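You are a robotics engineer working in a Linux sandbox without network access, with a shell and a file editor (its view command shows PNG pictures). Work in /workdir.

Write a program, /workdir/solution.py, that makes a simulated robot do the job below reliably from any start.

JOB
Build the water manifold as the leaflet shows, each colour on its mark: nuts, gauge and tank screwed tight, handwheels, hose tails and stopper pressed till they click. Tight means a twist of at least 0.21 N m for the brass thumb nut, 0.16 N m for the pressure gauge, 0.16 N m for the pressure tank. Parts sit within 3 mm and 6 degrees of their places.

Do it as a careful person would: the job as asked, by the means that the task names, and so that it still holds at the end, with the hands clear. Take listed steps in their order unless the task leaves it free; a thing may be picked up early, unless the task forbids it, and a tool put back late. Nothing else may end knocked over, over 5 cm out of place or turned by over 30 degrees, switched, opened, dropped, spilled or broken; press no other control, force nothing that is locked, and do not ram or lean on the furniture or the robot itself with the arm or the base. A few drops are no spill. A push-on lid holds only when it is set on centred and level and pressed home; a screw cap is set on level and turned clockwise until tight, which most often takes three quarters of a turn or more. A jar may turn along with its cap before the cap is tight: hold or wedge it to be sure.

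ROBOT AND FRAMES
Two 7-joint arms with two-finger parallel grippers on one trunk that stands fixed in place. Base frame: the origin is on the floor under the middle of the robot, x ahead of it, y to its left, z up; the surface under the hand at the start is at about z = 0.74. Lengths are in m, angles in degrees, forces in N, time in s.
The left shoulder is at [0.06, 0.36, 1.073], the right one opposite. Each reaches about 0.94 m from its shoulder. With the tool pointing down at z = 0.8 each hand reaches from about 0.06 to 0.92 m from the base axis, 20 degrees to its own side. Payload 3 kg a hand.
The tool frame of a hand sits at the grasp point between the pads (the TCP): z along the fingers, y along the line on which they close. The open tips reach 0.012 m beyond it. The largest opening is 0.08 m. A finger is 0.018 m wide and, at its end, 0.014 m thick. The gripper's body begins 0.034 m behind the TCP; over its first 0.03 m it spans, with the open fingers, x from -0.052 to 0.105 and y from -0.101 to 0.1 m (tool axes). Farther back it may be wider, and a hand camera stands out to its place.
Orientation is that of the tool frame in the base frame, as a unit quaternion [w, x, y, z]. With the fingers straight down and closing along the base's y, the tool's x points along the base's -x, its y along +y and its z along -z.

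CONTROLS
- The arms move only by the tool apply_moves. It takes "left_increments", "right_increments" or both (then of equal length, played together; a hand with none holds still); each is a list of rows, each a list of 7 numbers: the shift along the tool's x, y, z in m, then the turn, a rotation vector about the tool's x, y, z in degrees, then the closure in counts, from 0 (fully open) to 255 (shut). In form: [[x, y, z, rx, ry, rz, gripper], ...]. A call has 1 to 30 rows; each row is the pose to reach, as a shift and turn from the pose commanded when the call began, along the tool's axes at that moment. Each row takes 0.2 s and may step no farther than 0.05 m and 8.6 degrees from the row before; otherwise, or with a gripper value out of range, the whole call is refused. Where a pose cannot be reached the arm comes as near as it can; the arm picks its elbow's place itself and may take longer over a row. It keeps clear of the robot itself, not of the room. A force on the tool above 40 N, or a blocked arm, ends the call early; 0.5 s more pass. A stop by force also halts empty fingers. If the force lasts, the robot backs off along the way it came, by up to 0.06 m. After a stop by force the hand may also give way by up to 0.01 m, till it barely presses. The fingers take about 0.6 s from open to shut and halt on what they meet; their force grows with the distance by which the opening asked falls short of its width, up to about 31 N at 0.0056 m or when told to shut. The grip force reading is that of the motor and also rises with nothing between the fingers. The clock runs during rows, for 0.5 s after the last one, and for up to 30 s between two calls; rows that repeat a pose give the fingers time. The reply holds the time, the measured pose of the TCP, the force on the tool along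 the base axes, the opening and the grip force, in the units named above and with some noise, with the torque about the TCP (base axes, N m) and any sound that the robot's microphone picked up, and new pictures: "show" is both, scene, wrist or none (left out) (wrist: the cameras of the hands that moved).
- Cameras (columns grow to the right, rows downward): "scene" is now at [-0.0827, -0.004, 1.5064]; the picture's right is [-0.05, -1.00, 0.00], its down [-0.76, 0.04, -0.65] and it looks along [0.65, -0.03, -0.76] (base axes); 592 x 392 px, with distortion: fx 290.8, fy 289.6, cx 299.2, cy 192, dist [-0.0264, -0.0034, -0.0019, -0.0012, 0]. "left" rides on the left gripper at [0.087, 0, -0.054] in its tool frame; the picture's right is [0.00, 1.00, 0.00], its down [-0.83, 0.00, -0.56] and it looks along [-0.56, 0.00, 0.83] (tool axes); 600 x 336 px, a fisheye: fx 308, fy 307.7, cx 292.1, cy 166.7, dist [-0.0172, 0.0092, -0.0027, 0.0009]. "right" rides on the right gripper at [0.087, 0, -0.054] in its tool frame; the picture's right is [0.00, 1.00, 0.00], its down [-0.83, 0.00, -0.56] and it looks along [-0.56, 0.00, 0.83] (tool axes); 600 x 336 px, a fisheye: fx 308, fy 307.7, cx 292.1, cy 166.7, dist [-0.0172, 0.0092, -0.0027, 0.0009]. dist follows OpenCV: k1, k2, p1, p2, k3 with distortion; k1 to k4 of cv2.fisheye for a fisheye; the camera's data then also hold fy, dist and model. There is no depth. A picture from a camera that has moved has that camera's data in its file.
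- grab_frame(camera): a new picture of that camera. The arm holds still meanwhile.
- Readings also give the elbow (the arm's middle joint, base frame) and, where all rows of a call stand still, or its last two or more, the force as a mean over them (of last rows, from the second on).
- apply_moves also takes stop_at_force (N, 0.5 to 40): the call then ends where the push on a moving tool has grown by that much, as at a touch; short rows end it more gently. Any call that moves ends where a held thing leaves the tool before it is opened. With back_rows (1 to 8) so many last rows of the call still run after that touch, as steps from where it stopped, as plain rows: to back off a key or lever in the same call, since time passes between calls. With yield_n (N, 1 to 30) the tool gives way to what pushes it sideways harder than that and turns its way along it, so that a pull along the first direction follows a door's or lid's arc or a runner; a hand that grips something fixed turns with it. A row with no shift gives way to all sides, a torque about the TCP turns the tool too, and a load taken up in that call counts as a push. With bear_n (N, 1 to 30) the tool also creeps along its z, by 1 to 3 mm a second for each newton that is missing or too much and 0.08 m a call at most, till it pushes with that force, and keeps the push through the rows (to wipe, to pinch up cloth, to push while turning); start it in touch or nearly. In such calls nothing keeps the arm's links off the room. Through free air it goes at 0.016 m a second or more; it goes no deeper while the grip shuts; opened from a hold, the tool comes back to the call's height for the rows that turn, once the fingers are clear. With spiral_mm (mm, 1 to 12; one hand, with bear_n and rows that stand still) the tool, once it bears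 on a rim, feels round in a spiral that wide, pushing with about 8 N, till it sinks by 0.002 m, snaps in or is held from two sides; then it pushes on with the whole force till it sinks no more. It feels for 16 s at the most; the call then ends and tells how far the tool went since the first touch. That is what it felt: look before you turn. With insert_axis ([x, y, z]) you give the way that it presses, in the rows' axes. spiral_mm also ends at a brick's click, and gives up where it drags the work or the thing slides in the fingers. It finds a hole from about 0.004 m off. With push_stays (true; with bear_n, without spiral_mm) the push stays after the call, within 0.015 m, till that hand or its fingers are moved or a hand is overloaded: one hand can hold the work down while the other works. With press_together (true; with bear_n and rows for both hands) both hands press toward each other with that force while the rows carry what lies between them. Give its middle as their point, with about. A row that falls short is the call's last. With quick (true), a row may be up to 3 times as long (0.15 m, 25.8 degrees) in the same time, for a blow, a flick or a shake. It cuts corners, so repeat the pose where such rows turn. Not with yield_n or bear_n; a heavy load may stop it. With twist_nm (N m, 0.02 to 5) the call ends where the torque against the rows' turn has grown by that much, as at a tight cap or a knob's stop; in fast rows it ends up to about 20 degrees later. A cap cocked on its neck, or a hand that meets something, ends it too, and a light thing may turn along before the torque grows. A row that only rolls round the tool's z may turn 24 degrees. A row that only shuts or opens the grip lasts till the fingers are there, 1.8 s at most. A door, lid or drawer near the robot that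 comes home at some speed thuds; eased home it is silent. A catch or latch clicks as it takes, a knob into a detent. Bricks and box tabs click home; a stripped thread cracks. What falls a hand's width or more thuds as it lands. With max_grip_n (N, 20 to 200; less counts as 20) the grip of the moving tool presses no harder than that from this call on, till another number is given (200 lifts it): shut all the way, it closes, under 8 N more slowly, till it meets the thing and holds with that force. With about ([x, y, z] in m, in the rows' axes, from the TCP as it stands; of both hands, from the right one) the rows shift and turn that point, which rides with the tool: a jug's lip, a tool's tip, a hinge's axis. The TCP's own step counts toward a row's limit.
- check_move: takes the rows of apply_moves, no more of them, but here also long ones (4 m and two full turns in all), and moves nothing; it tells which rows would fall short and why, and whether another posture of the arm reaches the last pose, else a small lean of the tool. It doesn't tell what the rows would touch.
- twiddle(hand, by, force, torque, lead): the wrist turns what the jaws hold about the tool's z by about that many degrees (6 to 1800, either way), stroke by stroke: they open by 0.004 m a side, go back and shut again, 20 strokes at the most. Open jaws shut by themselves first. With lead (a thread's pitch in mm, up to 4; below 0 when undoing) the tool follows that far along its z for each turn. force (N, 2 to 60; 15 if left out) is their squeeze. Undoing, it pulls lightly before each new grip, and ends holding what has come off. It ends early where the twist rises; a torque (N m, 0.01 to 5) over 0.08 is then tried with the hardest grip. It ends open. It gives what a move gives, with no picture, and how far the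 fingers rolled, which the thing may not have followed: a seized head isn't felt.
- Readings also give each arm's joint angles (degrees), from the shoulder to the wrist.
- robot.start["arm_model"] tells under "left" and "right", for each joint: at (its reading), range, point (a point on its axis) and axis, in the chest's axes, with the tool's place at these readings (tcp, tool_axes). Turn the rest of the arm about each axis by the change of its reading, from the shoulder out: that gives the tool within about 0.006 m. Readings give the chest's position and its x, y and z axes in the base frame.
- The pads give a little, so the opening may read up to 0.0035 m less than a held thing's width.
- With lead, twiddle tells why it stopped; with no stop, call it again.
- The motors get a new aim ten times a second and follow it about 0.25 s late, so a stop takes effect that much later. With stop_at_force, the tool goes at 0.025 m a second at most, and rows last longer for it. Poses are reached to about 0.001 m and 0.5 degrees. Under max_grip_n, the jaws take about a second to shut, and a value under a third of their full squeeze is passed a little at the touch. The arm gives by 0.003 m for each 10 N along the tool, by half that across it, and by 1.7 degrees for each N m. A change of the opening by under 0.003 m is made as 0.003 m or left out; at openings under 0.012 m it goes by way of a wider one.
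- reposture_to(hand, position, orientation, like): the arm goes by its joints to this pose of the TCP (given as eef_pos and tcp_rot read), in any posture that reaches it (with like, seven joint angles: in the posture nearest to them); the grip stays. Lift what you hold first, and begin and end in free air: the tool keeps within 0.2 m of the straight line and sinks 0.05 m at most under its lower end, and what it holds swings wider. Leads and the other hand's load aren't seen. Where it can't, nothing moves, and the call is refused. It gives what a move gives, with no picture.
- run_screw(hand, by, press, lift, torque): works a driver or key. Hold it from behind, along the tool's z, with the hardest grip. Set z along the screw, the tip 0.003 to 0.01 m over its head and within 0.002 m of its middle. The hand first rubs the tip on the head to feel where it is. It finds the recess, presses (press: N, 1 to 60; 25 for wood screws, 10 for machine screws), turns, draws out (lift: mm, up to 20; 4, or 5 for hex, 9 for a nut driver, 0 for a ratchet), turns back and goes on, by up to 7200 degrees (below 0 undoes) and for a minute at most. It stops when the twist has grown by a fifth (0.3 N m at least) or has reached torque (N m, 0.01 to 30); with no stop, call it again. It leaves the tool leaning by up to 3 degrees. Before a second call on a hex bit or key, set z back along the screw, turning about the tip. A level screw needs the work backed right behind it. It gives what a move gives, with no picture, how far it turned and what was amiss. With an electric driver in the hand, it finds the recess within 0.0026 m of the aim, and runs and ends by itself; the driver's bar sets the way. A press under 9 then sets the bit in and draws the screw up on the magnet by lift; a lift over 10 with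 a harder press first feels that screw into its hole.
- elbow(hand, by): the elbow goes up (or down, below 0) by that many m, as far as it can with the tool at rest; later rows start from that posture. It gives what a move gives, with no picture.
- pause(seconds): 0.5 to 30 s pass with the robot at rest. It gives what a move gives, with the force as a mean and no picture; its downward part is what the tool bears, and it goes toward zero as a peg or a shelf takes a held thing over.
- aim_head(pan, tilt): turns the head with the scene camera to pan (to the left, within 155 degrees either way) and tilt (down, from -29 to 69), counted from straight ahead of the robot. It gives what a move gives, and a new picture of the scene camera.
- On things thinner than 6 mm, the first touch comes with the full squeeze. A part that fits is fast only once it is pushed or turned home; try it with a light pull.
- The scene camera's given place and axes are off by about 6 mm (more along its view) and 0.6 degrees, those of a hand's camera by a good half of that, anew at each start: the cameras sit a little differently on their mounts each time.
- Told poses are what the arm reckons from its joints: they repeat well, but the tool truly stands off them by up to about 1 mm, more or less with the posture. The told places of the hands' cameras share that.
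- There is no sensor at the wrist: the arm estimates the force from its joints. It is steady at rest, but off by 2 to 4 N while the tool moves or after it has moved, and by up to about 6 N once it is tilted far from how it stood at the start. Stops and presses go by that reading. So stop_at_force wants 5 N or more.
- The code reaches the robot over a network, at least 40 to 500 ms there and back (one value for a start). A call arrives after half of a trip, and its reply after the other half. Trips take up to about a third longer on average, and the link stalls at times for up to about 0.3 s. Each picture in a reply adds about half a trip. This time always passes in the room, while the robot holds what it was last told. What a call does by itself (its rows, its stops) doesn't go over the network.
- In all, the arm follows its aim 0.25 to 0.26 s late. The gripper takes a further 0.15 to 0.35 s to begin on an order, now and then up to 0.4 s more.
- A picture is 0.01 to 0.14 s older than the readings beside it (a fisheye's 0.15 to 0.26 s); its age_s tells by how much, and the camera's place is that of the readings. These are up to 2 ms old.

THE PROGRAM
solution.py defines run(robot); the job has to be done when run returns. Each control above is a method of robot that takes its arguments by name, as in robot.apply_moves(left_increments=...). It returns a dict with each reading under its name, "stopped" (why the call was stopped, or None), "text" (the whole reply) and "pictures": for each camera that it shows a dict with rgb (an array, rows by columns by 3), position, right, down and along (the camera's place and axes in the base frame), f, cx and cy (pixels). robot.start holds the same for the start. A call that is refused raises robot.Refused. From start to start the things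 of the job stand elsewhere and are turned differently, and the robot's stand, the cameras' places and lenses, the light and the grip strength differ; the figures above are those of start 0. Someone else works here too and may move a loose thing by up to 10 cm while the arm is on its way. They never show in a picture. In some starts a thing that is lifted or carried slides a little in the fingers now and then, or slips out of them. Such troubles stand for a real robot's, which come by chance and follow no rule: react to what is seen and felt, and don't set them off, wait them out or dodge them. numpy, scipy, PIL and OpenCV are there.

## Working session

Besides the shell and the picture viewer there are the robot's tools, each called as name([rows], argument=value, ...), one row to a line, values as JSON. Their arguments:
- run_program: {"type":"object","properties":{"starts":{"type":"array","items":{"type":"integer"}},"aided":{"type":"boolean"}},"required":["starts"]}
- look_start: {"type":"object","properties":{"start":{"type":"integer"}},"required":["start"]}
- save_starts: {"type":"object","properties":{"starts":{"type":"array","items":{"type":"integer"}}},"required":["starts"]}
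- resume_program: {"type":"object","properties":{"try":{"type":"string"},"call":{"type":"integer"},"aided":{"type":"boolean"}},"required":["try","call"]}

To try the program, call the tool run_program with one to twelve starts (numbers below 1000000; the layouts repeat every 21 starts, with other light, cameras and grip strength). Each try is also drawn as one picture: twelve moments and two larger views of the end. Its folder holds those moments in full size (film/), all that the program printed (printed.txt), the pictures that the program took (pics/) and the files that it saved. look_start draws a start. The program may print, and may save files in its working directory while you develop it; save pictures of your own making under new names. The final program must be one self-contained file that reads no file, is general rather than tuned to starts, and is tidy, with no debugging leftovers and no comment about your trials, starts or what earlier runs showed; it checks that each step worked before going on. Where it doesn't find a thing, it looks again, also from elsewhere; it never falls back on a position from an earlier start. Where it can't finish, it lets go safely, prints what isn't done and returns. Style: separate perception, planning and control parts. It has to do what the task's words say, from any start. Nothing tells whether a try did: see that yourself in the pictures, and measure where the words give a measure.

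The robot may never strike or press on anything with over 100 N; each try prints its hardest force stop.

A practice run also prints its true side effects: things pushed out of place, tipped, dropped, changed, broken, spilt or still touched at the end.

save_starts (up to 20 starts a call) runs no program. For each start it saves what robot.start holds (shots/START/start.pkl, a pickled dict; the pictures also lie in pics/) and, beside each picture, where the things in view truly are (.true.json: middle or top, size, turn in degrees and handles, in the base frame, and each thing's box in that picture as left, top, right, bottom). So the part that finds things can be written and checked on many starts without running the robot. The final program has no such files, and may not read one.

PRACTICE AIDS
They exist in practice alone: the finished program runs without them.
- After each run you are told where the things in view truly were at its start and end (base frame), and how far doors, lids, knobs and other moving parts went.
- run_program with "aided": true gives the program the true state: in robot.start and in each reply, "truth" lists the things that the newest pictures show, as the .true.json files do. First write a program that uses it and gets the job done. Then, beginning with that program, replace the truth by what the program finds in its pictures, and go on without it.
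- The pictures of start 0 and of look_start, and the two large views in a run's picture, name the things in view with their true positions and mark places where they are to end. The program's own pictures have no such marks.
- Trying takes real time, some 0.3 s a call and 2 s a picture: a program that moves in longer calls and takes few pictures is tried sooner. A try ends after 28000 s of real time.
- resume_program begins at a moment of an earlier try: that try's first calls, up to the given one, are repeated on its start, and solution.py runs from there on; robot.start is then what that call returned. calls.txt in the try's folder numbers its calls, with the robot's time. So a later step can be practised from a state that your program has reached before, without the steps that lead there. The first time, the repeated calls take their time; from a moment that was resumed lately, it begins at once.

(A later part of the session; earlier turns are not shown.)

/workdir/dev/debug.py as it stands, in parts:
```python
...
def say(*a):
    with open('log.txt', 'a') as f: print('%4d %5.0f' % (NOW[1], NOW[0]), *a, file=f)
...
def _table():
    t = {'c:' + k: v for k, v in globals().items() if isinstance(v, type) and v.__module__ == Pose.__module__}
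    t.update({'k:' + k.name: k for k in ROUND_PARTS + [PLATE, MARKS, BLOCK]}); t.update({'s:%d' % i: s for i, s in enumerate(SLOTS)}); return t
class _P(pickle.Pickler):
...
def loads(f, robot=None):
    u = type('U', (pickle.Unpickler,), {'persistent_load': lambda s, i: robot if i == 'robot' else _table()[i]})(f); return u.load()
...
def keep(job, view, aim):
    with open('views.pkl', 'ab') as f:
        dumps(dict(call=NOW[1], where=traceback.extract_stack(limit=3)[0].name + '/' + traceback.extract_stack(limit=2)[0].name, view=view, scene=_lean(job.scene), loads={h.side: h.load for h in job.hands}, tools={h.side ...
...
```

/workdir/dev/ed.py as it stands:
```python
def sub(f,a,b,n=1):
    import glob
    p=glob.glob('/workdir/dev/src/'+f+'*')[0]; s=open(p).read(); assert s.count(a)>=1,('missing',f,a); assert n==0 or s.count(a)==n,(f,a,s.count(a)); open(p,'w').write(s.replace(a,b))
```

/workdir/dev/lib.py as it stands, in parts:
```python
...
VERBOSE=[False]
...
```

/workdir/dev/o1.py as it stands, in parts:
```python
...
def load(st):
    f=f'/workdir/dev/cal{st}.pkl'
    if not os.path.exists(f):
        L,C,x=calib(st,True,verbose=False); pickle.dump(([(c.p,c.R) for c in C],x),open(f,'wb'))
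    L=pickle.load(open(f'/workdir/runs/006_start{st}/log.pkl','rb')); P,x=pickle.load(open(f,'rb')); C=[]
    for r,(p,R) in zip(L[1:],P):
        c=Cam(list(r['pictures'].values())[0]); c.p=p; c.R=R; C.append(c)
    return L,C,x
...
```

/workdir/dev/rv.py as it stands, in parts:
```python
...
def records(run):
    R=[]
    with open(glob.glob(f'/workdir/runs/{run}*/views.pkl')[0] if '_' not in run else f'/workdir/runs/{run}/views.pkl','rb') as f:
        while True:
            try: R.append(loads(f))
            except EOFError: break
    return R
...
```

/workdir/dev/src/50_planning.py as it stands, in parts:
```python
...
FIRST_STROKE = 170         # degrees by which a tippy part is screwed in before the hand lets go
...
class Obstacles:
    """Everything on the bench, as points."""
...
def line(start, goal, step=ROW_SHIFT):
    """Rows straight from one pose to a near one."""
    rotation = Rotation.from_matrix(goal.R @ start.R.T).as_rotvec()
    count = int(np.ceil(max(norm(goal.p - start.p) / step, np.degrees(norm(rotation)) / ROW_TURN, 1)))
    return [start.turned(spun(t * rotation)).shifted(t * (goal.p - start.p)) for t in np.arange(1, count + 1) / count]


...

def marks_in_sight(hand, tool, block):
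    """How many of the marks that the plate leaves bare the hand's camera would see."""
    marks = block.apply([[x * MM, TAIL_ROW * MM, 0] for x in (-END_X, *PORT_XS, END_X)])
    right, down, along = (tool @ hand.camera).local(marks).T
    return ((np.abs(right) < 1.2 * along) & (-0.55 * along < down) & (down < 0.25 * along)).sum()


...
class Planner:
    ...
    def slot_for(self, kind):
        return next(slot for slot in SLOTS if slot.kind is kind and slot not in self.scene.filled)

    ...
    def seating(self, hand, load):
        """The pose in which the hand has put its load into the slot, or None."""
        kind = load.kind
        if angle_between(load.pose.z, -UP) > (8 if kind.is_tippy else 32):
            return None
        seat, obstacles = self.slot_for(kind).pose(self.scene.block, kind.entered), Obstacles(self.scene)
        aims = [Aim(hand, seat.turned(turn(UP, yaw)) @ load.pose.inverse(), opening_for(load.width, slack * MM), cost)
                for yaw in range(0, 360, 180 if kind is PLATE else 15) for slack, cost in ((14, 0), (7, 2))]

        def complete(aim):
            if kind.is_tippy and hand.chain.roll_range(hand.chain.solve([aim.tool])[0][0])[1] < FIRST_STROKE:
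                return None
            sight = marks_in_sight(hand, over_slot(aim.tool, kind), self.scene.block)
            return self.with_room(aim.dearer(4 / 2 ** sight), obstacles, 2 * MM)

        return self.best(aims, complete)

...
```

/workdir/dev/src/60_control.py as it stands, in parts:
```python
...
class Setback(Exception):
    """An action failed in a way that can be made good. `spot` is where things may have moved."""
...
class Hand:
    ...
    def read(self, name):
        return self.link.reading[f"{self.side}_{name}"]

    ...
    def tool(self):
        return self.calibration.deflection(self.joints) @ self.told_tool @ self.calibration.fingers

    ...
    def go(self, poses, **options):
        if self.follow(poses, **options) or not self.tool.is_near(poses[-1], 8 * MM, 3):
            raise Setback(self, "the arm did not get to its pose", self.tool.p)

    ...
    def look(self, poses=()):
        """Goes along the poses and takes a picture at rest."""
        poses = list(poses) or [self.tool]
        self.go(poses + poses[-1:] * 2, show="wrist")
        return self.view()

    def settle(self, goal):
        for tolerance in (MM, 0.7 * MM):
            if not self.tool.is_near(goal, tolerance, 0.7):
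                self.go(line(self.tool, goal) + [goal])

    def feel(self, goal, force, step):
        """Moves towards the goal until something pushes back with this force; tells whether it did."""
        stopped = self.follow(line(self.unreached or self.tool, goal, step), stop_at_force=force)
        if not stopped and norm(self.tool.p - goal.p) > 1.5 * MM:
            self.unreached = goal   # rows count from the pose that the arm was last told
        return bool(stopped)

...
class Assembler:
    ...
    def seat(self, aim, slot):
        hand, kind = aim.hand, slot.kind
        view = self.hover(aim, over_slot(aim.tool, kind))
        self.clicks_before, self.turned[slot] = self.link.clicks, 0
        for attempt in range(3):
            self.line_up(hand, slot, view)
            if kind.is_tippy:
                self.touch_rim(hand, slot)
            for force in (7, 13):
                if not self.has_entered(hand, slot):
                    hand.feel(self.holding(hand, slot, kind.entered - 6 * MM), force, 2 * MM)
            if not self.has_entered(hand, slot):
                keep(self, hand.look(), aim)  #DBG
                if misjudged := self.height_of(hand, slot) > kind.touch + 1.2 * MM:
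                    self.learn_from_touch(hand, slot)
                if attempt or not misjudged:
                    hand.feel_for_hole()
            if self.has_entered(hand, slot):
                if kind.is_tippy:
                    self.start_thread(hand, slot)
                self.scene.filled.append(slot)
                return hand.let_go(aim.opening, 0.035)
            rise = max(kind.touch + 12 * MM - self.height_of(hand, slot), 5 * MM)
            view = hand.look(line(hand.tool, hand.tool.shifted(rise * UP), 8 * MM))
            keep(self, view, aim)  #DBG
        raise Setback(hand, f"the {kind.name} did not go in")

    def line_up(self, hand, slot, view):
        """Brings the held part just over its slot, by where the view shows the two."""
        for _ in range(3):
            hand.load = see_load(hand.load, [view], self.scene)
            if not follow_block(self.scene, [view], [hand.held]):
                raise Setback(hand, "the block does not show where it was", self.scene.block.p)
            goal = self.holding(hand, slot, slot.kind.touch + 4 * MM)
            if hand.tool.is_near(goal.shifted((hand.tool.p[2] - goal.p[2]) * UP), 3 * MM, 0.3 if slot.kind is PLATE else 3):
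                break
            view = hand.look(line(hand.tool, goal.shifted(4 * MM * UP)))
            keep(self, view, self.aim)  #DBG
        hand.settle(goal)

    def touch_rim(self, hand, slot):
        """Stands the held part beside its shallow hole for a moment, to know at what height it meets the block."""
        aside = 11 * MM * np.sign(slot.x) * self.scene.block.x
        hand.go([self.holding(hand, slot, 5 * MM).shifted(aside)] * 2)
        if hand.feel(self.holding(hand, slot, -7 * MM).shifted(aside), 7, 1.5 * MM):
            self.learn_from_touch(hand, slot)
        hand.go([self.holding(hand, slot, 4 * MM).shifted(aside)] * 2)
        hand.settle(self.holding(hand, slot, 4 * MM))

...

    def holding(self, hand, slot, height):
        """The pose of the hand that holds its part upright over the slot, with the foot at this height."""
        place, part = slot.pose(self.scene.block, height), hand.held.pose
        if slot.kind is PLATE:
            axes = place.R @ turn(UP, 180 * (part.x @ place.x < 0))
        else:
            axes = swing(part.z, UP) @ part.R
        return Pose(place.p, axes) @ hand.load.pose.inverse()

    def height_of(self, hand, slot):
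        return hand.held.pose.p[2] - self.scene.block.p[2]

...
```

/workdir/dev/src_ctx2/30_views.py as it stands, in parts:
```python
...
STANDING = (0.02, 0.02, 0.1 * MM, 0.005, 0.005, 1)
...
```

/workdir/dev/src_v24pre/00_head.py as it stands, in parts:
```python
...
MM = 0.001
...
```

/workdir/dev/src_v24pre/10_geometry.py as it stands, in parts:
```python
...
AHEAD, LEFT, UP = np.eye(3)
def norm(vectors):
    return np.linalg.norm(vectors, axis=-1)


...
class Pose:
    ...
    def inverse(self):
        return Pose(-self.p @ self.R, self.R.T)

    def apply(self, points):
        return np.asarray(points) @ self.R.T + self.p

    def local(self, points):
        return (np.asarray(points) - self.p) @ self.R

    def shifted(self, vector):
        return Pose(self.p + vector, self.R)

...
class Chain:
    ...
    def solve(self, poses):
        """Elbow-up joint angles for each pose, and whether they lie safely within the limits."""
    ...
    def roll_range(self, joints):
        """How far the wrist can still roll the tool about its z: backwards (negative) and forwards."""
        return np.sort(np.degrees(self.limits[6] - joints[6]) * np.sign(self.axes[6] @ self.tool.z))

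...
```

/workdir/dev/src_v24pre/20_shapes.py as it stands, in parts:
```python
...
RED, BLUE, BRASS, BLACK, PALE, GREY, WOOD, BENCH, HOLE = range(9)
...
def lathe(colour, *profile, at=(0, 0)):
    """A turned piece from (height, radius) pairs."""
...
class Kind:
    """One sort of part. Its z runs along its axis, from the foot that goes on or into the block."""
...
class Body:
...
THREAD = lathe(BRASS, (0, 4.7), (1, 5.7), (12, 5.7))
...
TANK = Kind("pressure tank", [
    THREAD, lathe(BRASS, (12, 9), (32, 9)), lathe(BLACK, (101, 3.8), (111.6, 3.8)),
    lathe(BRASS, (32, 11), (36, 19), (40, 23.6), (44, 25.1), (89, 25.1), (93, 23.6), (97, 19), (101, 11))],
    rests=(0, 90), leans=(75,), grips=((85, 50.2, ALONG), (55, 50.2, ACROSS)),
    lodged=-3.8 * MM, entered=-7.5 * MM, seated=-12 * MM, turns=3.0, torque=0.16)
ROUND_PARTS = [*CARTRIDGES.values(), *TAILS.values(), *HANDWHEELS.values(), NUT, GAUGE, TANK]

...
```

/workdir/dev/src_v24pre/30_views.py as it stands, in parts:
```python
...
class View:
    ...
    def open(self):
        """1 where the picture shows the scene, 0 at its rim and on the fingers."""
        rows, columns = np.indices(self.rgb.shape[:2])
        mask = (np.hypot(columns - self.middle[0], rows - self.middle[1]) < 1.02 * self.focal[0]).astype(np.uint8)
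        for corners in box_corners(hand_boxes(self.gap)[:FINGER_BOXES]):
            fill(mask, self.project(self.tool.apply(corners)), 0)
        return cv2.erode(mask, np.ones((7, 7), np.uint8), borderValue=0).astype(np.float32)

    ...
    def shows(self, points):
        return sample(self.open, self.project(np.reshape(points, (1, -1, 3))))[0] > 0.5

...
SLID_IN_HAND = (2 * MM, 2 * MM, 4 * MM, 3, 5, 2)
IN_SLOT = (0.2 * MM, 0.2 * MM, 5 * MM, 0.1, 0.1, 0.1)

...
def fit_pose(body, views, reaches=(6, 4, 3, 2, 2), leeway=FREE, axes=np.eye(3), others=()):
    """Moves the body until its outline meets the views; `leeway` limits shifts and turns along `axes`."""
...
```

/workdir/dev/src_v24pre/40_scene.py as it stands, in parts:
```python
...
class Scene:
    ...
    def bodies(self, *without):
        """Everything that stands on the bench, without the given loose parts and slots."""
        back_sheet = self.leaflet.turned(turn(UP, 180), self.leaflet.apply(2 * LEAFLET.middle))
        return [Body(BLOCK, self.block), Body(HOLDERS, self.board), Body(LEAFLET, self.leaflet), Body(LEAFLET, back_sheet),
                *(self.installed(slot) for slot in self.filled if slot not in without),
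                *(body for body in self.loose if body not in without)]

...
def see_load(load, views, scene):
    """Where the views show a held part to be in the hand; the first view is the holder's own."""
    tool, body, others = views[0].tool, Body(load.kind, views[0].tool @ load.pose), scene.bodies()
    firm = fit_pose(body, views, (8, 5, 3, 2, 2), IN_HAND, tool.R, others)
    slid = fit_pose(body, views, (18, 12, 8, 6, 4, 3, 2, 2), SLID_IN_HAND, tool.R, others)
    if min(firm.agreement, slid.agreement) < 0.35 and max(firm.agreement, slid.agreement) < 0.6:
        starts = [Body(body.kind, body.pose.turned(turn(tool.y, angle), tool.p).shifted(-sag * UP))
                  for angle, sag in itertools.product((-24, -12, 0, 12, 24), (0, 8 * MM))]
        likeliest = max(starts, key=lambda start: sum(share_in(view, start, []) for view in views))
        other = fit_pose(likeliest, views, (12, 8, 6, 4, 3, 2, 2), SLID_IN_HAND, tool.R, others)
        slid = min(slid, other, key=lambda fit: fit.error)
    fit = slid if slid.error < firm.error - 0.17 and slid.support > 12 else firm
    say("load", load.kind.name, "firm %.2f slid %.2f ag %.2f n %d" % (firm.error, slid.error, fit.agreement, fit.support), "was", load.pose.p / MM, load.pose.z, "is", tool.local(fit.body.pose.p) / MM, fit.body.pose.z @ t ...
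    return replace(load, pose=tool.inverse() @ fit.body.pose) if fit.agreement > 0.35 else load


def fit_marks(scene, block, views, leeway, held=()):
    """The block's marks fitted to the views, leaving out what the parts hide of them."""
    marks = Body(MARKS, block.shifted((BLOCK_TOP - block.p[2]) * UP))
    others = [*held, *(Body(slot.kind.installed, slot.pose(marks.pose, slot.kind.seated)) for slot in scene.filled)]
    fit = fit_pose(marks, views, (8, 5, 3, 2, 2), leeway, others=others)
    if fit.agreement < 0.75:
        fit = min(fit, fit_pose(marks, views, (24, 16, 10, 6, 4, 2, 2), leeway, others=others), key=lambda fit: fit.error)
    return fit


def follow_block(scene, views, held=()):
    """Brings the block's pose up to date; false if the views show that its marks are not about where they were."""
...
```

View /workdir/v/a.png

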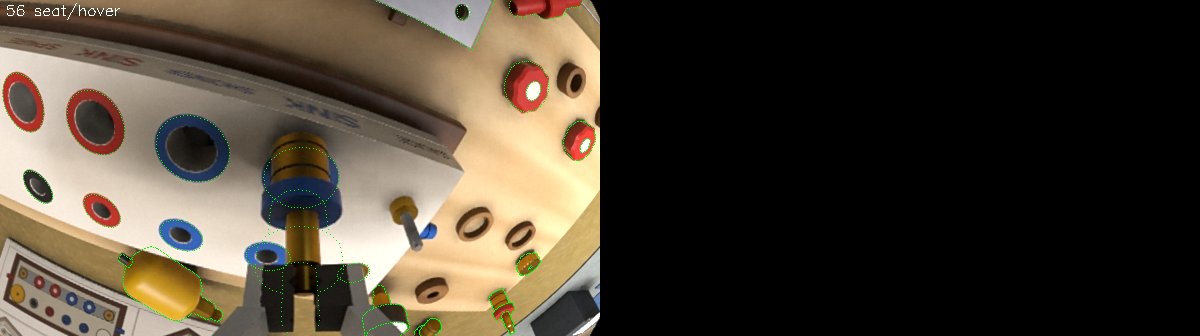

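```bash
cd /workdir; export OMP_NUM_THREADS=1; cat dev/x2.py; cat > /tmp/e.py <<'EOF'
exec(open('/workdir/dev/ed.py').read())
sub('20','''lathe(BLACK, (101, 3.8), (111.6, 3.8)),
    lathe(BRASS, (32, 11), (36, 19), (40, 23.6), (44, 25.1), (89, 25.1), (93, 23.6), (97, 19), (101, 11))],''',
'''lathe(BLACK, (103.4, 3.8), (111.6, 3.8)),
    lathe(BRASS, (32, 11), (36, 19), (40, 23.6), (44, 24.9), (89, 24.9), (93, 23.5), (97, 19), (101, 11), (103.4, 4))],''')
sub('20','''ROUND_PARTS = [''','''FOOT = Kind("threaded foot", [THREAD])
ROUND_PARTS = [''')
sub('30','''IN_SLOT = (''','''STANDING = (2 * MM, 2 * MM, 0.2 * MM, 0.5, 3, 0.5)
SLIDING = (2 * MM, 2 * MM, 1e-5, 0.005, 0.005, 0.005)
IN_SLOT = (''')
sub('40','''    fit = slid if slid.error''','''    if slid.error < firm.error - 0.17 and slid.agreement < 0.7:
        slid = min(slid, fit_pose(slid.body, views, (12, 8, 6, 4, 3, 2, 2), SLID_IN_HAND, tool.R, others), key=lambda fit: fit.error)
    fit = slid if slid.error''')
sub('40','''def fit_marks(''','''def see_foot(load, view, scene):
    """Where a held part that stands on the block is in the hand, going by its threaded foot if that shows."""
    body, others = Body(load.kind, view.tool @ load.pose), scene.bodies()
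    fit = fit_pose(body, [view], (8, 5, 3, 2, 2), STANDING, view.tool.R, others)
    pose = fit.body.pose if fit.agreement > 0.35 else body.pose
    above = Body(replace(load.kind, solids=load.kind.solids[1:]), pose)
    foot = fit_pose(Body(FOOT, pose), [view], (6, 4, 3, 2, 2), SLIDING, others=[above, *others])
    say("foot: body ag %.2f" % fit.agreement, view.tool.local(pose.p) / MM, pose.z @ view.tool.R, "was", load.pose.p / MM, "foot %d of %d" % (foot.support, foot.shown), view.tool.local(foot.body.pose.p) / MM)  #DBG
    return replace(load, pose=view.tool.inverse() @ (foot.body.pose if foot.support > max(4, foot.shown / 2) else pose))


def fit_marks(''')
sub('50','''def marks_in_sight(''','''def beside(slot, block):
    """The shift from a slot at an end of the block to the bare top next to it."""
    return 15 * MM * np.sign(slot.x) * block.x


def marks_in_sight(''')
sub('50','''        seat, obstacles = self.slot_for(kind).pose(self.scene.block, kind.entered), Obstacles(self.scene)
''','''        slot, obstacles = self.slot_for(kind), Obstacles(self.scene)
        seat = slot.pose(self.scene.block, kind.entered)
''')
sub('50','''            if kind.is_tippy and hand.chain.roll_range(hand.chain.solve([aim.tool])[0][0])[1] < FIRST_STROKE:
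                return None
''','''            if kind.is_tippy:
                joints, solved = hand.chain.solve([aim.tool, aim.tool.shifted(1.5 * beside(slot, self.scene.block))])
                if not solved.all() or hand.chain.roll_range(joints[0])[1] < FIRST_STROKE:
                    return None
''')
s=open('/workdir/dev/src/60_control.py').read()
a=s.index('    def touch_rim('); b=s.index('    def holding(')
s=s[:a]+'''    def stand_beside(self, hand, slot):
        """Stands the held part next to its shallow hole for a moment, to feel its height and see where its foot is."""
        aside = beside(slot, self.scene.block)
        hand.go([self.holding(hand, slot, 5 * MM).shifted(aside)] * 2)
        if hand.feel(self.holding(hand, slot, -20 * MM).shifted(aside), 7, 1.5 * MM):
            self.learn_from_touch(hand, slot, UP @ hand.tool.R, 20 * MM)
            view = hand.look()
            keep(self, view, self.aim)  #DBG
            follow_block(self.scene, [view], [hand.held])
            hand.load = see_foot(hand.load, view, self.scene)
        hand.go(line(hand.tool, hand.tool.shifted(5 * MM * UP)) + [self.holding(hand, slot, 5 * MM)] * 2)
        hand.settle(self.holding(hand, slot, 4 * MM))

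    def learn_from_touch(self, hand, slot, direction, limit):
        """Shifts the load along a direction in the tool frame, so that it touches where the hand has felt it do."""
        excess = np.clip(self.height_of(hand, slot) - slot.kind.touch, -limit, limit)
        say("touch excess %.1f" % (excess / MM))  #DBG
        shift = -excess * direction / max(UP @ hand.tool.R @ direction, 0.7 * norm(direction))
        hand.load = replace(hand.load, pose=hand.load.pose.shifted(shift))

'''+s[b:]
open('/workdir/dev/src/60_control.py','w').write(s)
sub('60','self.touch_rim(hand, slot)','self.stand_beside(hand, slot)')
sub('60','''                    self.learn_from_touch(hand, slot)
                if attempt''','''                    line_of_sight = hand.camera.p - hand.load.pose.apply(kind.middle)   # which a view leaves least sure
                    self.learn_from_touch(hand, slot, line_of_sight, 4 * MM)
                if attempt''')
sub('60','''            keep(self, view, self.aim)  #DBG
        hand.settle(goal)
''','''            keep(self, view, self.aim)  #DBG
        if hand.feel(goal, 9, 5 * MM):
            self.learn_from_touch(hand, slot, UP @ hand.tool.R, 20 * MM)
            raise Setback(hand, f"the {slot.kind.name} hangs lower than it seemed to")
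        hand.settle(goal)
''')
EOF
python3 /tmp/e.py; sed -i 's/\[PLATE, MARKS, BLOCK\]/[PLATE, MARKS, BLOCK, FOOT]/' dev/debug.py; cat > /tmp/t.py <<'EOF'
exec(open('/workdir/dev/rv.py').read().split("if __name__")[0])
VERBOSE[0]=True
r=[r for r in records('024_start79') if r['call']==56][0]; v=r['view']; r['scene'].hands=[]
see_load(r['loads'][v.side],[v],r['scene'])
D=loads(open('/workdir/dev/tankviews.pkl','rb'))
for name,r in D['hand']:
    if r['where']!='seat/hover': continue
    v=r['view']; S=r['scene']; S.hands=[]; print(name,r['call'],end=' ')
    l=see_load(r['loads'][v.side],[v],S)
EOF
python3 /tmp/t.py | sed 's/load pressure tank//' | cut -c1-170
```

```text
def _build(self):
    self.survey()
    for slot in SLOTS[-2:]:
        checkpoint(self, slot)
        self.install(slot)
Assembler.build = _build
load blue cartridge firm 0.99 slid 0.29 ag 0.93 n 100 was [ 0.05  0.   44.51] [ 0.  0. -1.] is [17.96  0.86 63.35] [-0.35  0.01 -0.93]
017_start0 511  firm 0.44 slid 0.44 ag 0.68 n 41 was [ 0.37 -0.   84.97] [-0.  0. -1.] is [ 1.03  0.15 84.83] [-0.01 -0.   -1.  ]
017_start17 515  firm 0.26 slid 0.20 ag 0.95 n 61 was [ 0.23  0.   84.76] [-0. -0. -1.] is [-0.43  0.79 84.1 ] [ 0.02  0.   -1.  ]
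017_start6 512  firm 0.58 slid 0.64 ag 0.52 n 23 was [-1.03 -0.   84.37] [ 0.  0. -1.] is [-1.47  1.43 83.93] [-0. -0. -1.]
017_start8 576  firm 0.36 slid 0.49 ag 0.84 n 59 was [ 0.6   0.   85.04] [ 0.  0. -1.] is [ 0.86 -0.49 84.38] [-0. -0. -1.]
017_start9 627  firm 0.27 slid 0.30 ag 0.88 n 57 was [-0.34 -0.   84.47] [-0.  0. -1.] is [ 0.3  -0.48 84.72] [ 0.  0. -1.]
018_start12 517  firm 0.34 slid 0.31 ag 0.86 n 62 was [ 0.36  0.   84.91] [-0. -0. -1.] is [-2.36 -1.46 83.66] [ 0.01 -0.01 -1.  ]
018_start18 505  firm 0.61 slid 0.52 ag 0.53 n 43 was [ 0.31  0.   84.84] [ 0.  0. -1.] is [ 0.14 -1.08 85.06] [ 0.01  0.   -1.  ]
018_start3 566  firm 0.43 slid 0.50 ag 0.77 n 51 was [-0.04  0.   85.28] [ 0.  0. -1.] is [ 1.49  0.63 85.76] [-0.  0. -1.]
018_start5 535  firm 0.44 slid 0.40 ag 0.73 n 52 was [-0.03  0.   85.24] [ 0.  0. -1.] is [-2.28 -2.13 83.56] [-0.01  0.   -1.  ]
023_start22 505  firm 0.51 slid 0.47 ag 0.68 n 48 was [ 0.27 -0.   85.28] [-0. -0. -1.] is [-4.06 -1.2  83.63] [ 0.04  0.   -1.  ]
023_start25 555  firm 0.53 slid 0.59 ag 0.58 n 45 was [ 0.05  0.   84.75] [-0. -0. -1.] is [ 0.03  0.51 85.27] [ 0.02  0.01 -1.  ]
023_start32 524  firm 0.50 slid 0.66 ag 0.62 n 48 was [-0.27  0.   84.87] [ 0. -0. -1.] is [-2.16  0.76 84.36] [ 0.02  0.   -1.  ]
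023_start44 522  firm 0.61 slid 0.65 ag 0.52 n 45 was [-0.3   0.   85.78] [-0. -0. -1.] is [-0.61 -1.08 85.46] [-0.  0. -1.]
023_start73 560  firm 0.32 slid 0.37 ag 0.89 n 63 was [ 0.05 -0.   84.85] [ 0. -0. -1.] is [-1.92 -0.05 84.78] [ 0.01  0.   -1.  ]
024_start49 533  firm 0.50 slid 0.52 ag 0.66 n 45 was [ 0.27  0.   85.53] [ 0. -0. -1.] is [-0.1  -1.21 85.11] [ 0.  0. -1.]
024_start49 550  firm 0.42 slid 0.47 ag 0.73 n 51 was [-0.24 -1.2  85.37] [ 0.  0. -1.] is [-0.82 -2.02 84.94] [ 0.01  0.   -1.  ]
024_start55 504  firm 0.64 slid 0.69 ag 0.46 n 32 was [-0.09  0.   85.24] [-0.  0. -1.] is [ 2.85  2.06 86.81] [-0.  0. -1.]
024_start56 571  firm 0.51 slid 0.58 ag 0.58 n 41 was [ 0.44  0.   85.29] [-0.  0. -1.] is [ 0.87  0.15 85.31] [ 0.  0. -1.]
024_start57 530  firm 0.52 slid 0.56 ag 0.62 n 44 was [-0.46  0.   84.5 ] [-0. -0. -1.] is [-1.47 -0.94 83.76] [ 0.01  0.   -1.  ]
024_start57 571  firm 0.52 slid 0.60 ag 0.59 n 34 was [-2.11 -0.33 81.22] [ 0.01  0.   -1.  ] is [-2.86 -0.79 80.68] [ 0.02  0.01 -1.  ]
024_start57 611  firm 0.53 slid 0.76 ag 0.64 n 38 was [-2.54 -1.17 79.1 ] [ 0.03  0.01 -1.  ] is [-2.35 -1.27 78.97] [ 0.02  0.01 -1.  ]
024_start61 540  firm 0.46 slid 0.64 ag 0.63 n 42 was [ 0.26  0.   85.16] [ 0.  0. -1.] is [ 0.59  0.42 85.52] [ 0.  0. -1.]
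024_start79 572  firm 0.96 slid 0.76 ag 0.36 n 39 was [ 0.32  0.   84.98] [-0.  0. -1.] is [-5.72  2.18 98.41] [ 0.07 -0.01 -1.  ]
024_start79 583  firm 0.69 slid 0.69 ag 0.47 n 47 was [-1.7   1.1  96.69] [ 0.01  0.   -1.  ] is [-4.34  1.07 95.42] [ 0.04  0.   -1.  ]
024_start79 595  firm 0.71 slid 0.70 ag 0.39 n 39 was [-4.36  0.92 95.43] [ 0.04  0.   -1.  ] is [-5.79  1.53 95.26] [ 0.05 -0.   -1.  ]
```

```bash
cd /workdir; export OMP_NUM_THREADS=1; cat > /tmp/e.py <<'EOF'
exec(open('/workdir/dev/ed.py').read())
sub('60','''            if kind.is_tippy:
                self.stand_beside(hand, slot)
            for force''','''            for force''')
sub('60','''        if hand.feel(goal, 9, 5 * MM):
            self.learn_from_touch(hand, slot, UP @ hand.tool.R, 20 * MM)
            raise Setback(hand, f"the {slot.kind.name} hangs lower than it seemed to")
        hand.settle(goal)
''','''        if slot.kind.is_tippy:
            self.stand_beside(hand, slot)
        elif hand.feel(goal, 9, 5 * MM):
            self.learn_from_touch(hand, slot, UP @ hand.tool.R, 20 * MM)
            raise Setback(hand, f"the {slot.kind.name} hangs lower than it seemed to")
        hand.settle(self.holding(hand, slot, slot.kind.touch + 4 * MM))
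''')
sub('60','''        hand.go([self.holding(hand, slot, 5 * MM).shifted(aside)] * 2)
        if hand.feel(self.holding(hand, slot, -20 * MM).shifted(aside), 7, 1.5 * MM):''','''        hand.go(line(hand.tool, self.holding(hand, slot, self.height_of(hand, slot)).shifted(aside)))
        if hand.feel(self.holding(hand, slot, -20 * MM).shifted(aside), 7, 2 * MM):''')
sub('60','''        hand.go(line(hand.tool, hand.tool.shifted(5 * MM * UP)) + [self.holding(hand, slot, 5 * MM)] * 2)
        hand.settle(self.holding(hand, slot, 4 * MM))
''','''        clear = hand.tool.shifted(5 * MM * UP)
        hand.go([clear] * 2 + line(clear, self.holding(hand, slot, 5 * MM), 10 * MM))
''')
EOF
python3 /tmp/e.py; python3 dev/build.py dev maxset=10 extra=dev/x2.py; sed -n '/    def seat(/,/    def holding/p' dev/src/60_control.py
```

```text
2420 lines
    def seat(self, aim, slot):
        hand, kind = aim.hand, slot.kind
        view = self.hover(aim, over_slot(aim.tool, kind))
        self.clicks_before, self.turned[slot] = self.link.clicks, 0
        for attempt in range(3):
            self.line_up(hand, slot, view)
            for force in (7, 13):
                if not self.has_entered(hand, slot):
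                    hand.feel(self.holding(hand, slot, kind.entered - 6 * MM), force, 2 * MM)
            if not self.has_entered(hand, slot):
                keep(self, hand.look(), aim)  #DBG
                if misjudged := self.height_of(hand, slot) > kind.touch + 1.2 * MM:
                    line_of_sight = hand.camera.p - hand.load.pose.apply(kind.middle)   # which a view leaves least sure
                    self.learn_from_touch(hand, slot, line_of_sight, 4 * MM)
                if attempt or not misjudged:
                    hand.feel_for_hole()
            if self.has_entered(hand, slot):
                if kind.is_tippy:
                    self.start_thread(hand, slot)
                self.scene.filled.append(slot)
                return hand.let_go(aim.opening, 0.035)
            rise = max(kind.touch + 12 * MM - self.height_of(hand, slot), 5 * MM)
            view = hand.look(line(hand.tool, hand.tool.shifted(rise * UP), 8 * MM))
            keep(self, view, aim)  #DBG
        raise Setback(hand, f"the {kind.name} did not go in")

    def line_up(self, hand, slot, view):
        """Brings the held part just over its slot, by where the view shows the two."""
        for _ in range(3):
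            hand.load = see_load(hand.load, [view], self.scene)
            if not follow_block(self.scene, [view], [hand.held]):
                raise Setback(hand, "the block does not show where it was", self.scene.block.p)
            goal = self.holding(hand, slot, slot.kind.touch + 4 * MM)
            if hand.tool.is_near(goal.shifted((hand.tool.p[2] - goal.p[2]) * UP), 3 * MM, 0.3 if slot.kind is PLATE else 3):
                break
            view = hand.look(line(hand.tool, goal.shifted(4 * MM * UP)))
            keep(self, view, self.aim)  #DBG
        if slot.kind.is_tippy:
            self.stand_beside(hand, slot)
        elif hand.feel(goal, 9, 5 * MM):
            self.learn_from_touch(hand, slot, UP @ hand.tool.R, 20 * MM)
            raise Setback(hand, f"the {slot.kind.name} hangs lower than it seemed to")
        hand.settle(self.holding(hand, slot, slot.kind.touch + 4 * MM))

    def stand_beside(self, hand, slot):
        """Stands the held part next to its shallow hole for a moment, to feel its height and see where its foot is."""
        aside = beside(slot, self.scene.block)
        hand.go(line(hand.tool, self.holding(hand, slot, self.height_of(hand, slot)).shifted(aside)))
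        if hand.feel(self.holding(hand, slot, -20 * MM).shifted(aside), 7, 2 * MM):
            self.learn_from_touch(hand, slot, UP @ hand.tool.R, 20 * MM)
            view = hand.look()
            keep(self, view, self.aim)  #DBG
            follow_block(self.scene, [view], [hand.held])
            hand.load = see_foot(hand.load, view, self.scene)
        clear = hand.tool.shifted(5 * MM * UP)
        hand.go([clear] * 2 + line(clear, self.holding(hand, slot, 5 * MM), 10 * MM))

    def learn_from_touch(self, hand, slot, direction, limit):
        """Shifts the load along a direction in the tool frame, so that it touches where the hand has felt it do."""
        excess = np.clip(self.height_of(hand, slot) - slot.kind.touch, -limit, limit)
        say("touch excess %.1f" % (excess / MM))  #DBG
        shift = -excess * direction / max(UP @ hand.tool.R @ direction, 0.7 * norm(direction))
        hand.load = replace(hand.load, pose=hand.load.pose.shifted(shift))

    def holding(self, hand, slot, height):
```

run_program(starts=[57,79,44,49,73,25], aided=true)

```text
start 57: the program ran to its end; ended at 379 s after 156 calls; force stops 0; side effects: none; picture: runs/025_start57/film.png
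truly, at the start (base frame, m): manifold block middle [0.507, -0.154, 0.789], turned -89.0 degrees; valve cartridge middle [0.386, -0.343, 0.779], turned 96.0 degrees; valve cartridge middle [0.543, -0.467, 0.779], turned 82.0 degrees; valve cartridge middle [0.413, 0.244, 0.779], turned -84.0 degrees; valve cartridge middle [0.407, 0.11, 0.779], turned -8.0 degrees; keeper plate middle [0.377, -0.156, 0.759], turned -89.0 degrees; valve handwheel middle [0.352, -0.537, 0.756], turned -4.0 degrees; hose tail middle [0.472, -0.536, 0.759], turned 110.0 degrees; valve handwheel middle [0.544, -0.532, 0.756], turned 116.0 degrees; hose tail middle [0.793, -0.498, 0.751], turned -177.0 degrees; valve handwheel middle [0.319, -0.078, 0.753], turned -129.0 degrees; hose tail middle [0.37, 0.254, 0.76], turned -52.0 degrees; valve handwheel middle [0.525, 0.246, 0.756], turned -73.0 degrees; blanking stopper middle [0.609, 0.25, 0.758], turned 56.0 degrees; brass thumb nut middle [0.464, 0.091, 0.757], turned -40.0 degrees; brass thumb nut middle [0.314, -0.37, 0.748], turned 142.0 degrees
truly, at the end (base frame, m): manifold block middle [0.507, -0.152, 0.789], turned -89.0 degrees; valve cartridge middle [0.386, -0.342, 0.779], turned 96.0 degrees; valve cartridge middle [0.544, -0.467, 0.779], turned 82.0 degrees; valve cartridge middle [0.413, 0.245, 0.779], turned -84.0 degrees; valve cartridge middle [0.407, 0.11, 0.779], turned -8.0 degrees; keeper plate middle [0.377, -0.155, 0.759], turned -89.0 degrees; valve handwheel middle [0.353, -0.537, 0.756], turned -4.0 degrees; hose tail middle [0.473, -0.536, 0.76], turned 110.0 degrees; valve handwheel middle [0.545, -0.532, 0.756], turned 116.0 degrees; hose tail middle [0.793, -0.498, 0.751], turned -177.0 degrees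; valve handwheel middle [0.318, -0.078, 0.753], turned -129.0 degrees; hose tail middle [0.37, 0.255, 0.76], turned -52.0 degrees; valve handwheel middle [0.525, 0.246, 0.756], turned -73.0 degrees; blanking stopper middle [0.609, 0.25, 0.758], turned 52.0 degrees; brass thumb nut middle [0.464, 0.091, 0.757], turned -40.0 degrees; brass thumb nut middle [0.314, -0.37, 0.748], turned 142.0 degrees
Not done: blue cartridge at -78 mm along the block; blue cartridge at -26 mm along the block; red cartridge at +26 mm along the block; red cartridge at +78 mm along the block; keeper plate at +0 mm along the block; thumb nut at -134 mm along the block; thumb nut at +134 mm along the block; blue hose tail at -78 mm along the block; blue hose tail at -26 mm along the block; red hose tail at +26 mm along the block; blanking stopper at +78 mm along the block; blue handwheel at -78 mm along the block; blue handwheel at -26 mm along the block; red handwheel at +26 mm along the block; red handwheel at +78 mm along the block.

start 79: the program ran to its end; ended at 412 s after 182 calls; force stops 0; side effects: none; picture: runs/025_start79/film.png
truly, at the start (base frame, m): manifold block middle [0.442, -0.024, 0.789], turned -90.0 degrees; valve cartridge middle [0.577, -0.494, 0.756], turned -88.0 degrees; valve cartridge middle [0.29, -0.219, 0.779], turned -32.0 degrees; valve cartridge middle [0.651, 0.317, 0.755], turned 85.0 degrees; valve cartridge middle [0.55, 0.374, 0.779], turned -15.0 degrees; keeper plate middle [0.312, -0.024, 0.759], turned -90.0 degrees; valve handwheel middle [0.502, -0.451, 0.753], turned 141.0 degrees; hose tail middle [0.483, -0.291, 0.759], turned -15.0 degrees; valve handwheel middle [0.461, -0.242, 0.756], turned -21.0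 degrees; hose tail middle [0.464, -0.392, 0.759], turned -91.0 degrees; valve handwheel middle [0.328, 0.183, 0.756], turned 167.0 degrees; hose tail middle [0.272, 0.165, 0.76], turned -141.0 degrees; valve handwheel middle [0.336, 0.278, 0.756], turned -164.0 degrees; blanking stopper middle [0.277, 0.362, 0.758], turned -90.0 degrees; brass thumb nut middle [0.478, 0.352, 0.757], turned 100.0 degrees; brass thumb nut middle [0.311, -0.412, 0.757], turned -158.0 degrees
truly, at the end (base frame, m): manifold block middle [0.44, -0.024, 0.789], turned -90.0 degrees; valve cartridge middle [0.577, -0.494, 0.756], turned -88.0 degrees; valve cartridge middle [0.29, -0.219, 0.779], turned -32.0 degrees; valve cartridge middle [0.651, 0.317, 0.755], turned 85.0 degrees; valve cartridge middle [0.55, 0.374, 0.779], turned -15.0 degrees; keeper plate middle [0.312, -0.024, 0.759], turned -90.0 degrees; valve handwheel middle [0.502, -0.452, 0.753], turned 141.0 degrees; hose tail middle [0.483, -0.291, 0.76], turned -15.0 degrees; valve handwheel middle [0.461, -0.242, 0.756], turned -21.0 degrees; hose tail middle [0.464, -0.392, 0.76], turned -91.0 degrees; valve handwheel middle [0.328, 0.183, 0.756], turned 167.0 degrees; hose tail middle [0.272, 0.165, 0.76], turned -141.0 degrees; valve handwheel middle [0.336, 0.278, 0.756], turned -164.0 degrees; blanking stopper middle [0.277, 0.362, 0.758], turned -90.0 degrees; brass thumb nut middle [0.478, 0.352, 0.757], turned 100.0 degrees; brass thumb nut middle [0.311, -0.412, 0.757], turned -158.0 degrees
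Not done: blue cartridge at -78 mm along the block; blue cartridge at -26 mm along the block; red cartridge at +26 mm along the block; red cartridge at +78 mm along the block; keeper plate at +0 mm along the block; thumb nut at -134 mm along the block; thumb nut at +134 mm along the block; blue hose tail at -78 mm along the block; blue hose tail at -26 mm along the block; red hose tail at +26 mm along the block; blanking stopper at +78 mm along the block; blue handwheel at -78 mm along the block; blue handwheel at -26 mm along the block; red handwheel at +26 mm along the block; red handwheel at +78 mm along the block.

start 44: the program ran to its end; ended at 321 s after 138 calls; force stops 0; side effects: none; picture: runs/025_start44/film.png
truly, at the start (base frame, m): manifold block middle [0.552, -0.026, 0.789], turned 92.0 degrees; valve cartridge middle [0.584, -0.28, 0.779], turned -11.0 degrees; valve cartridge middle [0.395, -0.197, 0.779], turned -42.0 degrees; valve cartridge middle [0.55, 0.391, 0.779], turned -75.0 degrees; valve cartridge middle [0.434, 0.417, 0.779], turned 47.0 degrees; keeper plate middle [0.425, 0.005, 0.759], turned -92.0 degrees; valve handwheel middle [0.493, -0.291, 0.756], turned -94.0 degrees; hose tail middle [0.52, -0.407, 0.759], turned -168.0 degrees; valve handwheel middle [0.37, -0.376, 0.756], turned 139.0 degrees; hose tail middle [0.414, -0.267, 0.759], turned 74.0 degrees; valve handwheel middle [0.39, 0.314, 0.756], turned -32.0 degrees; hose tail middle [0.5, 0.278, 0.76], turned -124.0 degrees; valve handwheel middle [0.662, 0.421, 0.754], turned -18.0 degrees; blanking stopper middle [0.358, 0.136, 0.749], turned 157.0 degrees; brass thumb nut middle [0.703, 0.335, 0.757], turned -112.0 degrees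; brass thumb nut middle [0.669, -0.396, 0.757], turned 30.0 degrees
truly, at the end (base frame, m): manifold block middle [0.549, -0.026, 0.789], turned 92.0 degrees; valve cartridge middle [0.584, -0.281, 0.779], turned -11.0 degrees; valve cartridge middle [0.396, -0.198, 0.779], turned -42.0 degrees; valve cartridge middle [0.55, 0.39, 0.779], turned -75.0 degrees; valve cartridge middle [0.434, 0.416, 0.779], turned 47.0 degrees; keeper plate middle [0.425, 0.004, 0.759], turned -92.0 degrees; valve handwheel middle [0.493, -0.292, 0.756], turned -94.0 degrees; hose tail middle [0.52, -0.408, 0.76], turned -168.0 degrees; valve handwheel middle [0.37, -0.377, 0.756], turned 139.0 degrees; hose tail middle [0.414, -0.268, 0.76], turned 74.0 degrees; valve handwheel middle [0.39, 0.314, 0.756], turned -31.0 degrees; hose tail middle [0.501, 0.278, 0.76], turned -124.0 degrees; valve handwheel middle [0.662, 0.421, 0.753], turned -17.0 degrees; blanking stopper middle [0.358, 0.136, 0.749], turned 157.0 degrees; brass thumb nut middle [0.703, 0.335, 0.757], turned -112.0 degrees; brass thumb nut middle [0.67, -0.397, 0.757], turned 30.0 degrees
Not done: blue cartridge at -78 mm along the block; blue cartridge at -26 mm along the block; red cartridge at +26 mm along the block; red cartridge at +78 mm along the block; keeper plate at +0 mm along the block; thumb nut at -134 mm along the block; thumb nut at +134 mm along the block; blue hose tail at -78 mm along the block; blue hose tail at -26 mm along the block; red hose tail at +26 mm along the block; blanking stopper at +78 mm along the block; blue handwheel at -78 mm along the block; blue handwheel at -26 mm along the block; red handwheel at +26 mm along the block; red handwheel at +78 mm along the block.

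start 49: the program ran to its end; ended at 315 s after 139 calls; force stops 0; side effects: none; picture: runs/025_start49/film.png
truly, at the start (base frame, m): manifold block middle [0.605, -0.06, 0.789], turned -90.0 degrees; valve cartridge middle [0.508, -0.519, 0.756], turned -40.0 degrees; valve cartridge middle [0.769, -0.415, 0.77], turned -76.0 degrees; valve cartridge middle [0.427, 0.35, 0.779], turned -131.0 degrees; valve cartridge middle [0.591, 0.243, 0.779], turned 118.0 degrees; keeper plate middle [0.475, -0.06, 0.759], turned -90.0 degrees; valve handwheel middle [0.658, -0.437, 0.756], turned -74.0 degrees; hose tail middle [0.475, -0.411, 0.759], turned -99.0 degrees; valve handwheel middle [0.419, -0.335, 0.754], turned 172.0 degrees; hose tail middle [0.434, -0.434, 0.759], turned -108.0 degrees; valve handwheel middle [0.418, 0.063, 0.753], turned -50.0 degrees; hose tail middle [0.399, 0.106, 0.75], turned -134.0 degrees; valve handwheel middle [0.511, 0.195, 0.756], turned 14.0 degrees; blanking stopper middle [0.68, 0.344, 0.758], turned 111.0 degrees; brass thumb nut middle [0.581, 0.372, 0.75], turned -149.0 degrees; brass thumb nut middle [0.697, -0.49, 0.75], turned -99.0 degrees
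truly, at the end (base frame, m): manifold block middle [0.603, -0.06, 0.789], turned -90.0 degrees; valve cartridge middle [0.508, -0.519, 0.756], turned -40.0 degrees; valve cartridge middle [0.769, -0.415, 0.77], turned -76.0 degrees; valve cartridge middle [0.428, 0.35, 0.779], turned -131.0 degrees; valve cartridge middle [0.592, 0.243, 0.779], turned 118.0 degrees; keeper plate middle [0.476, -0.06, 0.759], turned -90.0 degrees; valve handwheel middle [0.658, -0.437, 0.756], turned -74.0 degrees; hose tail middle [0.475, -0.411, 0.76], turned -99.0 degrees; valve handwheel middle [0.419, -0.336, 0.753], turned 171.0 degrees; hose tail middle [0.435, -0.434, 0.76], turned -108.0 degrees; valve handwheel middle [0.418, 0.063, 0.753], turned -50.0 degrees; hose tail middle [0.399, 0.106, 0.75], turned -134.0 degrees; valve handwheel middle [0.512, 0.195, 0.756], turned 14.0 degrees; blanking stopper middle [0.681, 0.344, 0.758], turned 112.0 degrees; brass thumb nut middle [0.581, 0.372, 0.749], turned -149.0 degrees; brass thumb nut middle [0.698, -0.49, 0.75], turned -99.0 degrees
Not done: blue cartridge at -78 mm along the block; blue cartridge at -26 mm along the block; red cartridge at +26 mm along the block; red cartridge at +78 mm along the block; keeper plate at +0 mm along the block; thumb nut at -134 mm along the block; thumb nut at +134 mm along the block; blue hose tail at -78 mm along the block; blue hose tail at -26 mm along the block; red hose tail at +26 mm along the block; blanking stopper at +78 mm along the block; blue handwheel at -78 mm along the block; blue handwheel at -26 mm along the block; red handwheel at +26 mm along the block; red handwheel at +78 mm along the block.

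start 73: the program ran to its end; ended at 302 s after 135 calls; force stops 0; side effects: none; picture: runs/025_start73/film.png
truly, at the start (base frame, m): manifold block middle [0.555, -0.06, 0.789], turned -90.0 degrees; valve cartridge middle [0.641, -0.523, 0.755], turned -13.0 degrees; valve cartridge middle [0.413, -0.475, 0.779], turned 34.0 degrees; valve cartridge middle [0.518, 0.394, 0.756], turned -14.0 degrees; valve cartridge middle [0.584, 0.315, 0.779], turned 150.0 degrees; keeper plate middle [0.425, -0.06, 0.759], turned -90.0 degrees; valve handwheel middle [0.4, -0.257, 0.756], turned 47.0 degrees; hose tail middle [0.577, -0.345, 0.759], turned -112.0 degrees; valve handwheel middle [0.359, -0.129, 0.75], turned -8.0 degrees; hose tail middle [0.357, -0.338, 0.75], turned 173.0 degrees; valve handwheel middle [0.358, -0.008, 0.748], turned -12.0 degrees; hose tail middle [0.413, 0.32, 0.76], turned -59.0 degrees; valve handwheel middle [0.643, 0.33, 0.756], turned 156.0 degrees; blanking stopper middle [0.49, 0.198, 0.758], turned 152.0 degrees; brass thumb nut middle [0.394, 0.131, 0.757], turned 37.0 degrees; brass thumb nut middle [0.715, -0.478, 0.75], turned -48.0 degrees
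truly, at the end (base frame, m): manifold block middle [0.555, -0.06, 0.789], turned -90.0 degrees; valve cartridge middle [0.641, -0.523, 0.755], turned -13.0 degrees; valve cartridge middle [0.413, -0.475, 0.779], turned 34.0 degrees; valve cartridge middle [0.518, 0.394, 0.756], turned -14.0 degrees; valve cartridge middle [0.584, 0.315, 0.779], turned 150.0 degrees; keeper plate middle [0.425, -0.06, 0.759], turned -90.0 degrees; valve handwheel middle [0.4, -0.257, 0.756], turned 47.0 degrees; hose tail middle [0.578, -0.345, 0.76], turned -112.0 degrees; valve handwheel middle [0.358, -0.129, 0.75], turned -8.0 degrees; hose tail middle [0.357, -0.338, 0.75], turned 173.0 degrees; valve handwheel middle [0.358, -0.008, 0.748], turned -12.0 degrees; hose tail middle [0.414, 0.32, 0.76], turned -59.0 degrees; valve handwheel middle [0.643, 0.33, 0.756], turned 156.0 degrees; blanking stopper middle [0.49, 0.198, 0.758], turned 152.0 degrees; brass thumb nut middle [0.394, 0.131, 0.757], turned 37.0 degrees; brass thumb nut middle [0.715, -0.478, 0.75], turned -48.0 degrees
Not done: blue cartridge at -78 mm along the block; blue cartridge at -26 mm along the block; red cartridge at +26 mm along the block; red cartridge at +78 mm along the block; keeper plate at +0 mm along the block; thumb nut at -134 mm along the block; thumb nut at +134 mm along the block; blue hose tail at -78 mm along the block; blue hose tail at -26 mm along the block; red hose tail at +26 mm along the block; blanking stopper at +78 mm along the block; blue handwheel at -78 mm along the block; blue handwheel at -26 mm along the block; red handwheel at +26 mm along the block; red handwheel at +78 mm along the block.

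start 25: the program ran to its end; ended at 355 s after 156 calls; force stops 0; side effects: none; picture: runs/025_start25/film.png
truly, at the start (base frame, m): manifold block middle [0.605, -0.11, 0.789], turned -90.0 degrees; valve cartridge middle [0.793, -0.495, 0.755], turned 86.0 degrees; valve cartridge middle [0.747, -0.425, 0.779], turned 167.0 degrees; valve cartridge middle [0.522, 0.285, 0.779], turned 89.0 degrees; valve cartridge middle [0.633, 0.108, 0.779], turned -141.0 degrees; keeper plate middle [0.475, -0.11, 0.759], turned -90.0 degrees; valve handwheel middle [0.418, -0.411, 0.753], turned 44.0 degrees; hose tail middle [0.69, -0.43, 0.759], turned -168.0 degrees; valve handwheel middle [0.499, -0.45, 0.756], turned -145.0 degrees; hose tail middle [0.503, -0.306, 0.759], turned 179.0 degrees; valve handwheel middle [0.449, 0.284, 0.756], turned 72.0 degrees; hose tail middle [0.412, 0.027, 0.75], turned 88.0 degrees; valve handwheel middle [0.474, 0.089, 0.756], turned -6.0 degrees; blanking stopper middle [0.57, 0.292, 0.758], turned -176.0 degrees; brass thumb nut middle [0.625, 0.183, 0.757], turned -93.0 degrees; brass thumb nut middle [0.597, -0.491, 0.757], turned -130.0 degrees
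truly, at the end (base frame, m): manifold block middle [0.603, -0.11, 0.789], turned -90.0 degrees; valve cartridge middle [0.793, -0.495, 0.755], turned 86.0 degrees; valve cartridge middle [0.747, -0.425, 0.779], turned 167.0 degrees; valve cartridge middle [0.522, 0.285, 0.779], turned 89.0 degrees; valve cartridge middle [0.633, 0.108, 0.779], turned -141.0 degrees; keeper plate middle [0.475, -0.11, 0.759], turned -90.0 degrees; valve handwheel middle [0.418, -0.411, 0.753], turned 44.0 degrees; hose tail middle [0.69, -0.43, 0.76], turned -168.0 degrees; valve handwheel middle [0.499, -0.45, 0.756], turned -145.0 degrees; hose tail middle [0.503, -0.306, 0.76], turned 179.0 degrees; valve handwheel middle [0.449, 0.284, 0.756], turned 72.0 degrees; hose tail middle [0.412, 0.027, 0.75], turned 88.0 degrees; valve handwheel middle [0.474, 0.089, 0.756], turned -6.0 degrees; blanking stopper middle [0.57, 0.292, 0.758], turned -177.0 degrees; brass thumb nut middle [0.625, 0.183, 0.757], turned -93.0 degrees; brass thumb nut middle [0.597, -0.491, 0.757], turned -130.0 degrees
Not done: blue cartridge at -78 mm along the block; blue cartridge at -26 mm along the block; red cartridge at +26 mm along the block; red cartridge at +78 mm along the block; keeper plate at +0 mm along the block; thumb nut at -134 mm along the block; thumb nut at +134 mm along the block; blue hose tail at -78 mm along the block; blue hose tail at -26 mm along the block; red hose tail at +26 mm along the block; blanking stopper at +78 mm along the block; blue handwheel at -78 mm along the block; blue handwheel at -26 mm along the block; red handwheel at +26 mm along the block; red handwheel at +78 mm along the block.
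```

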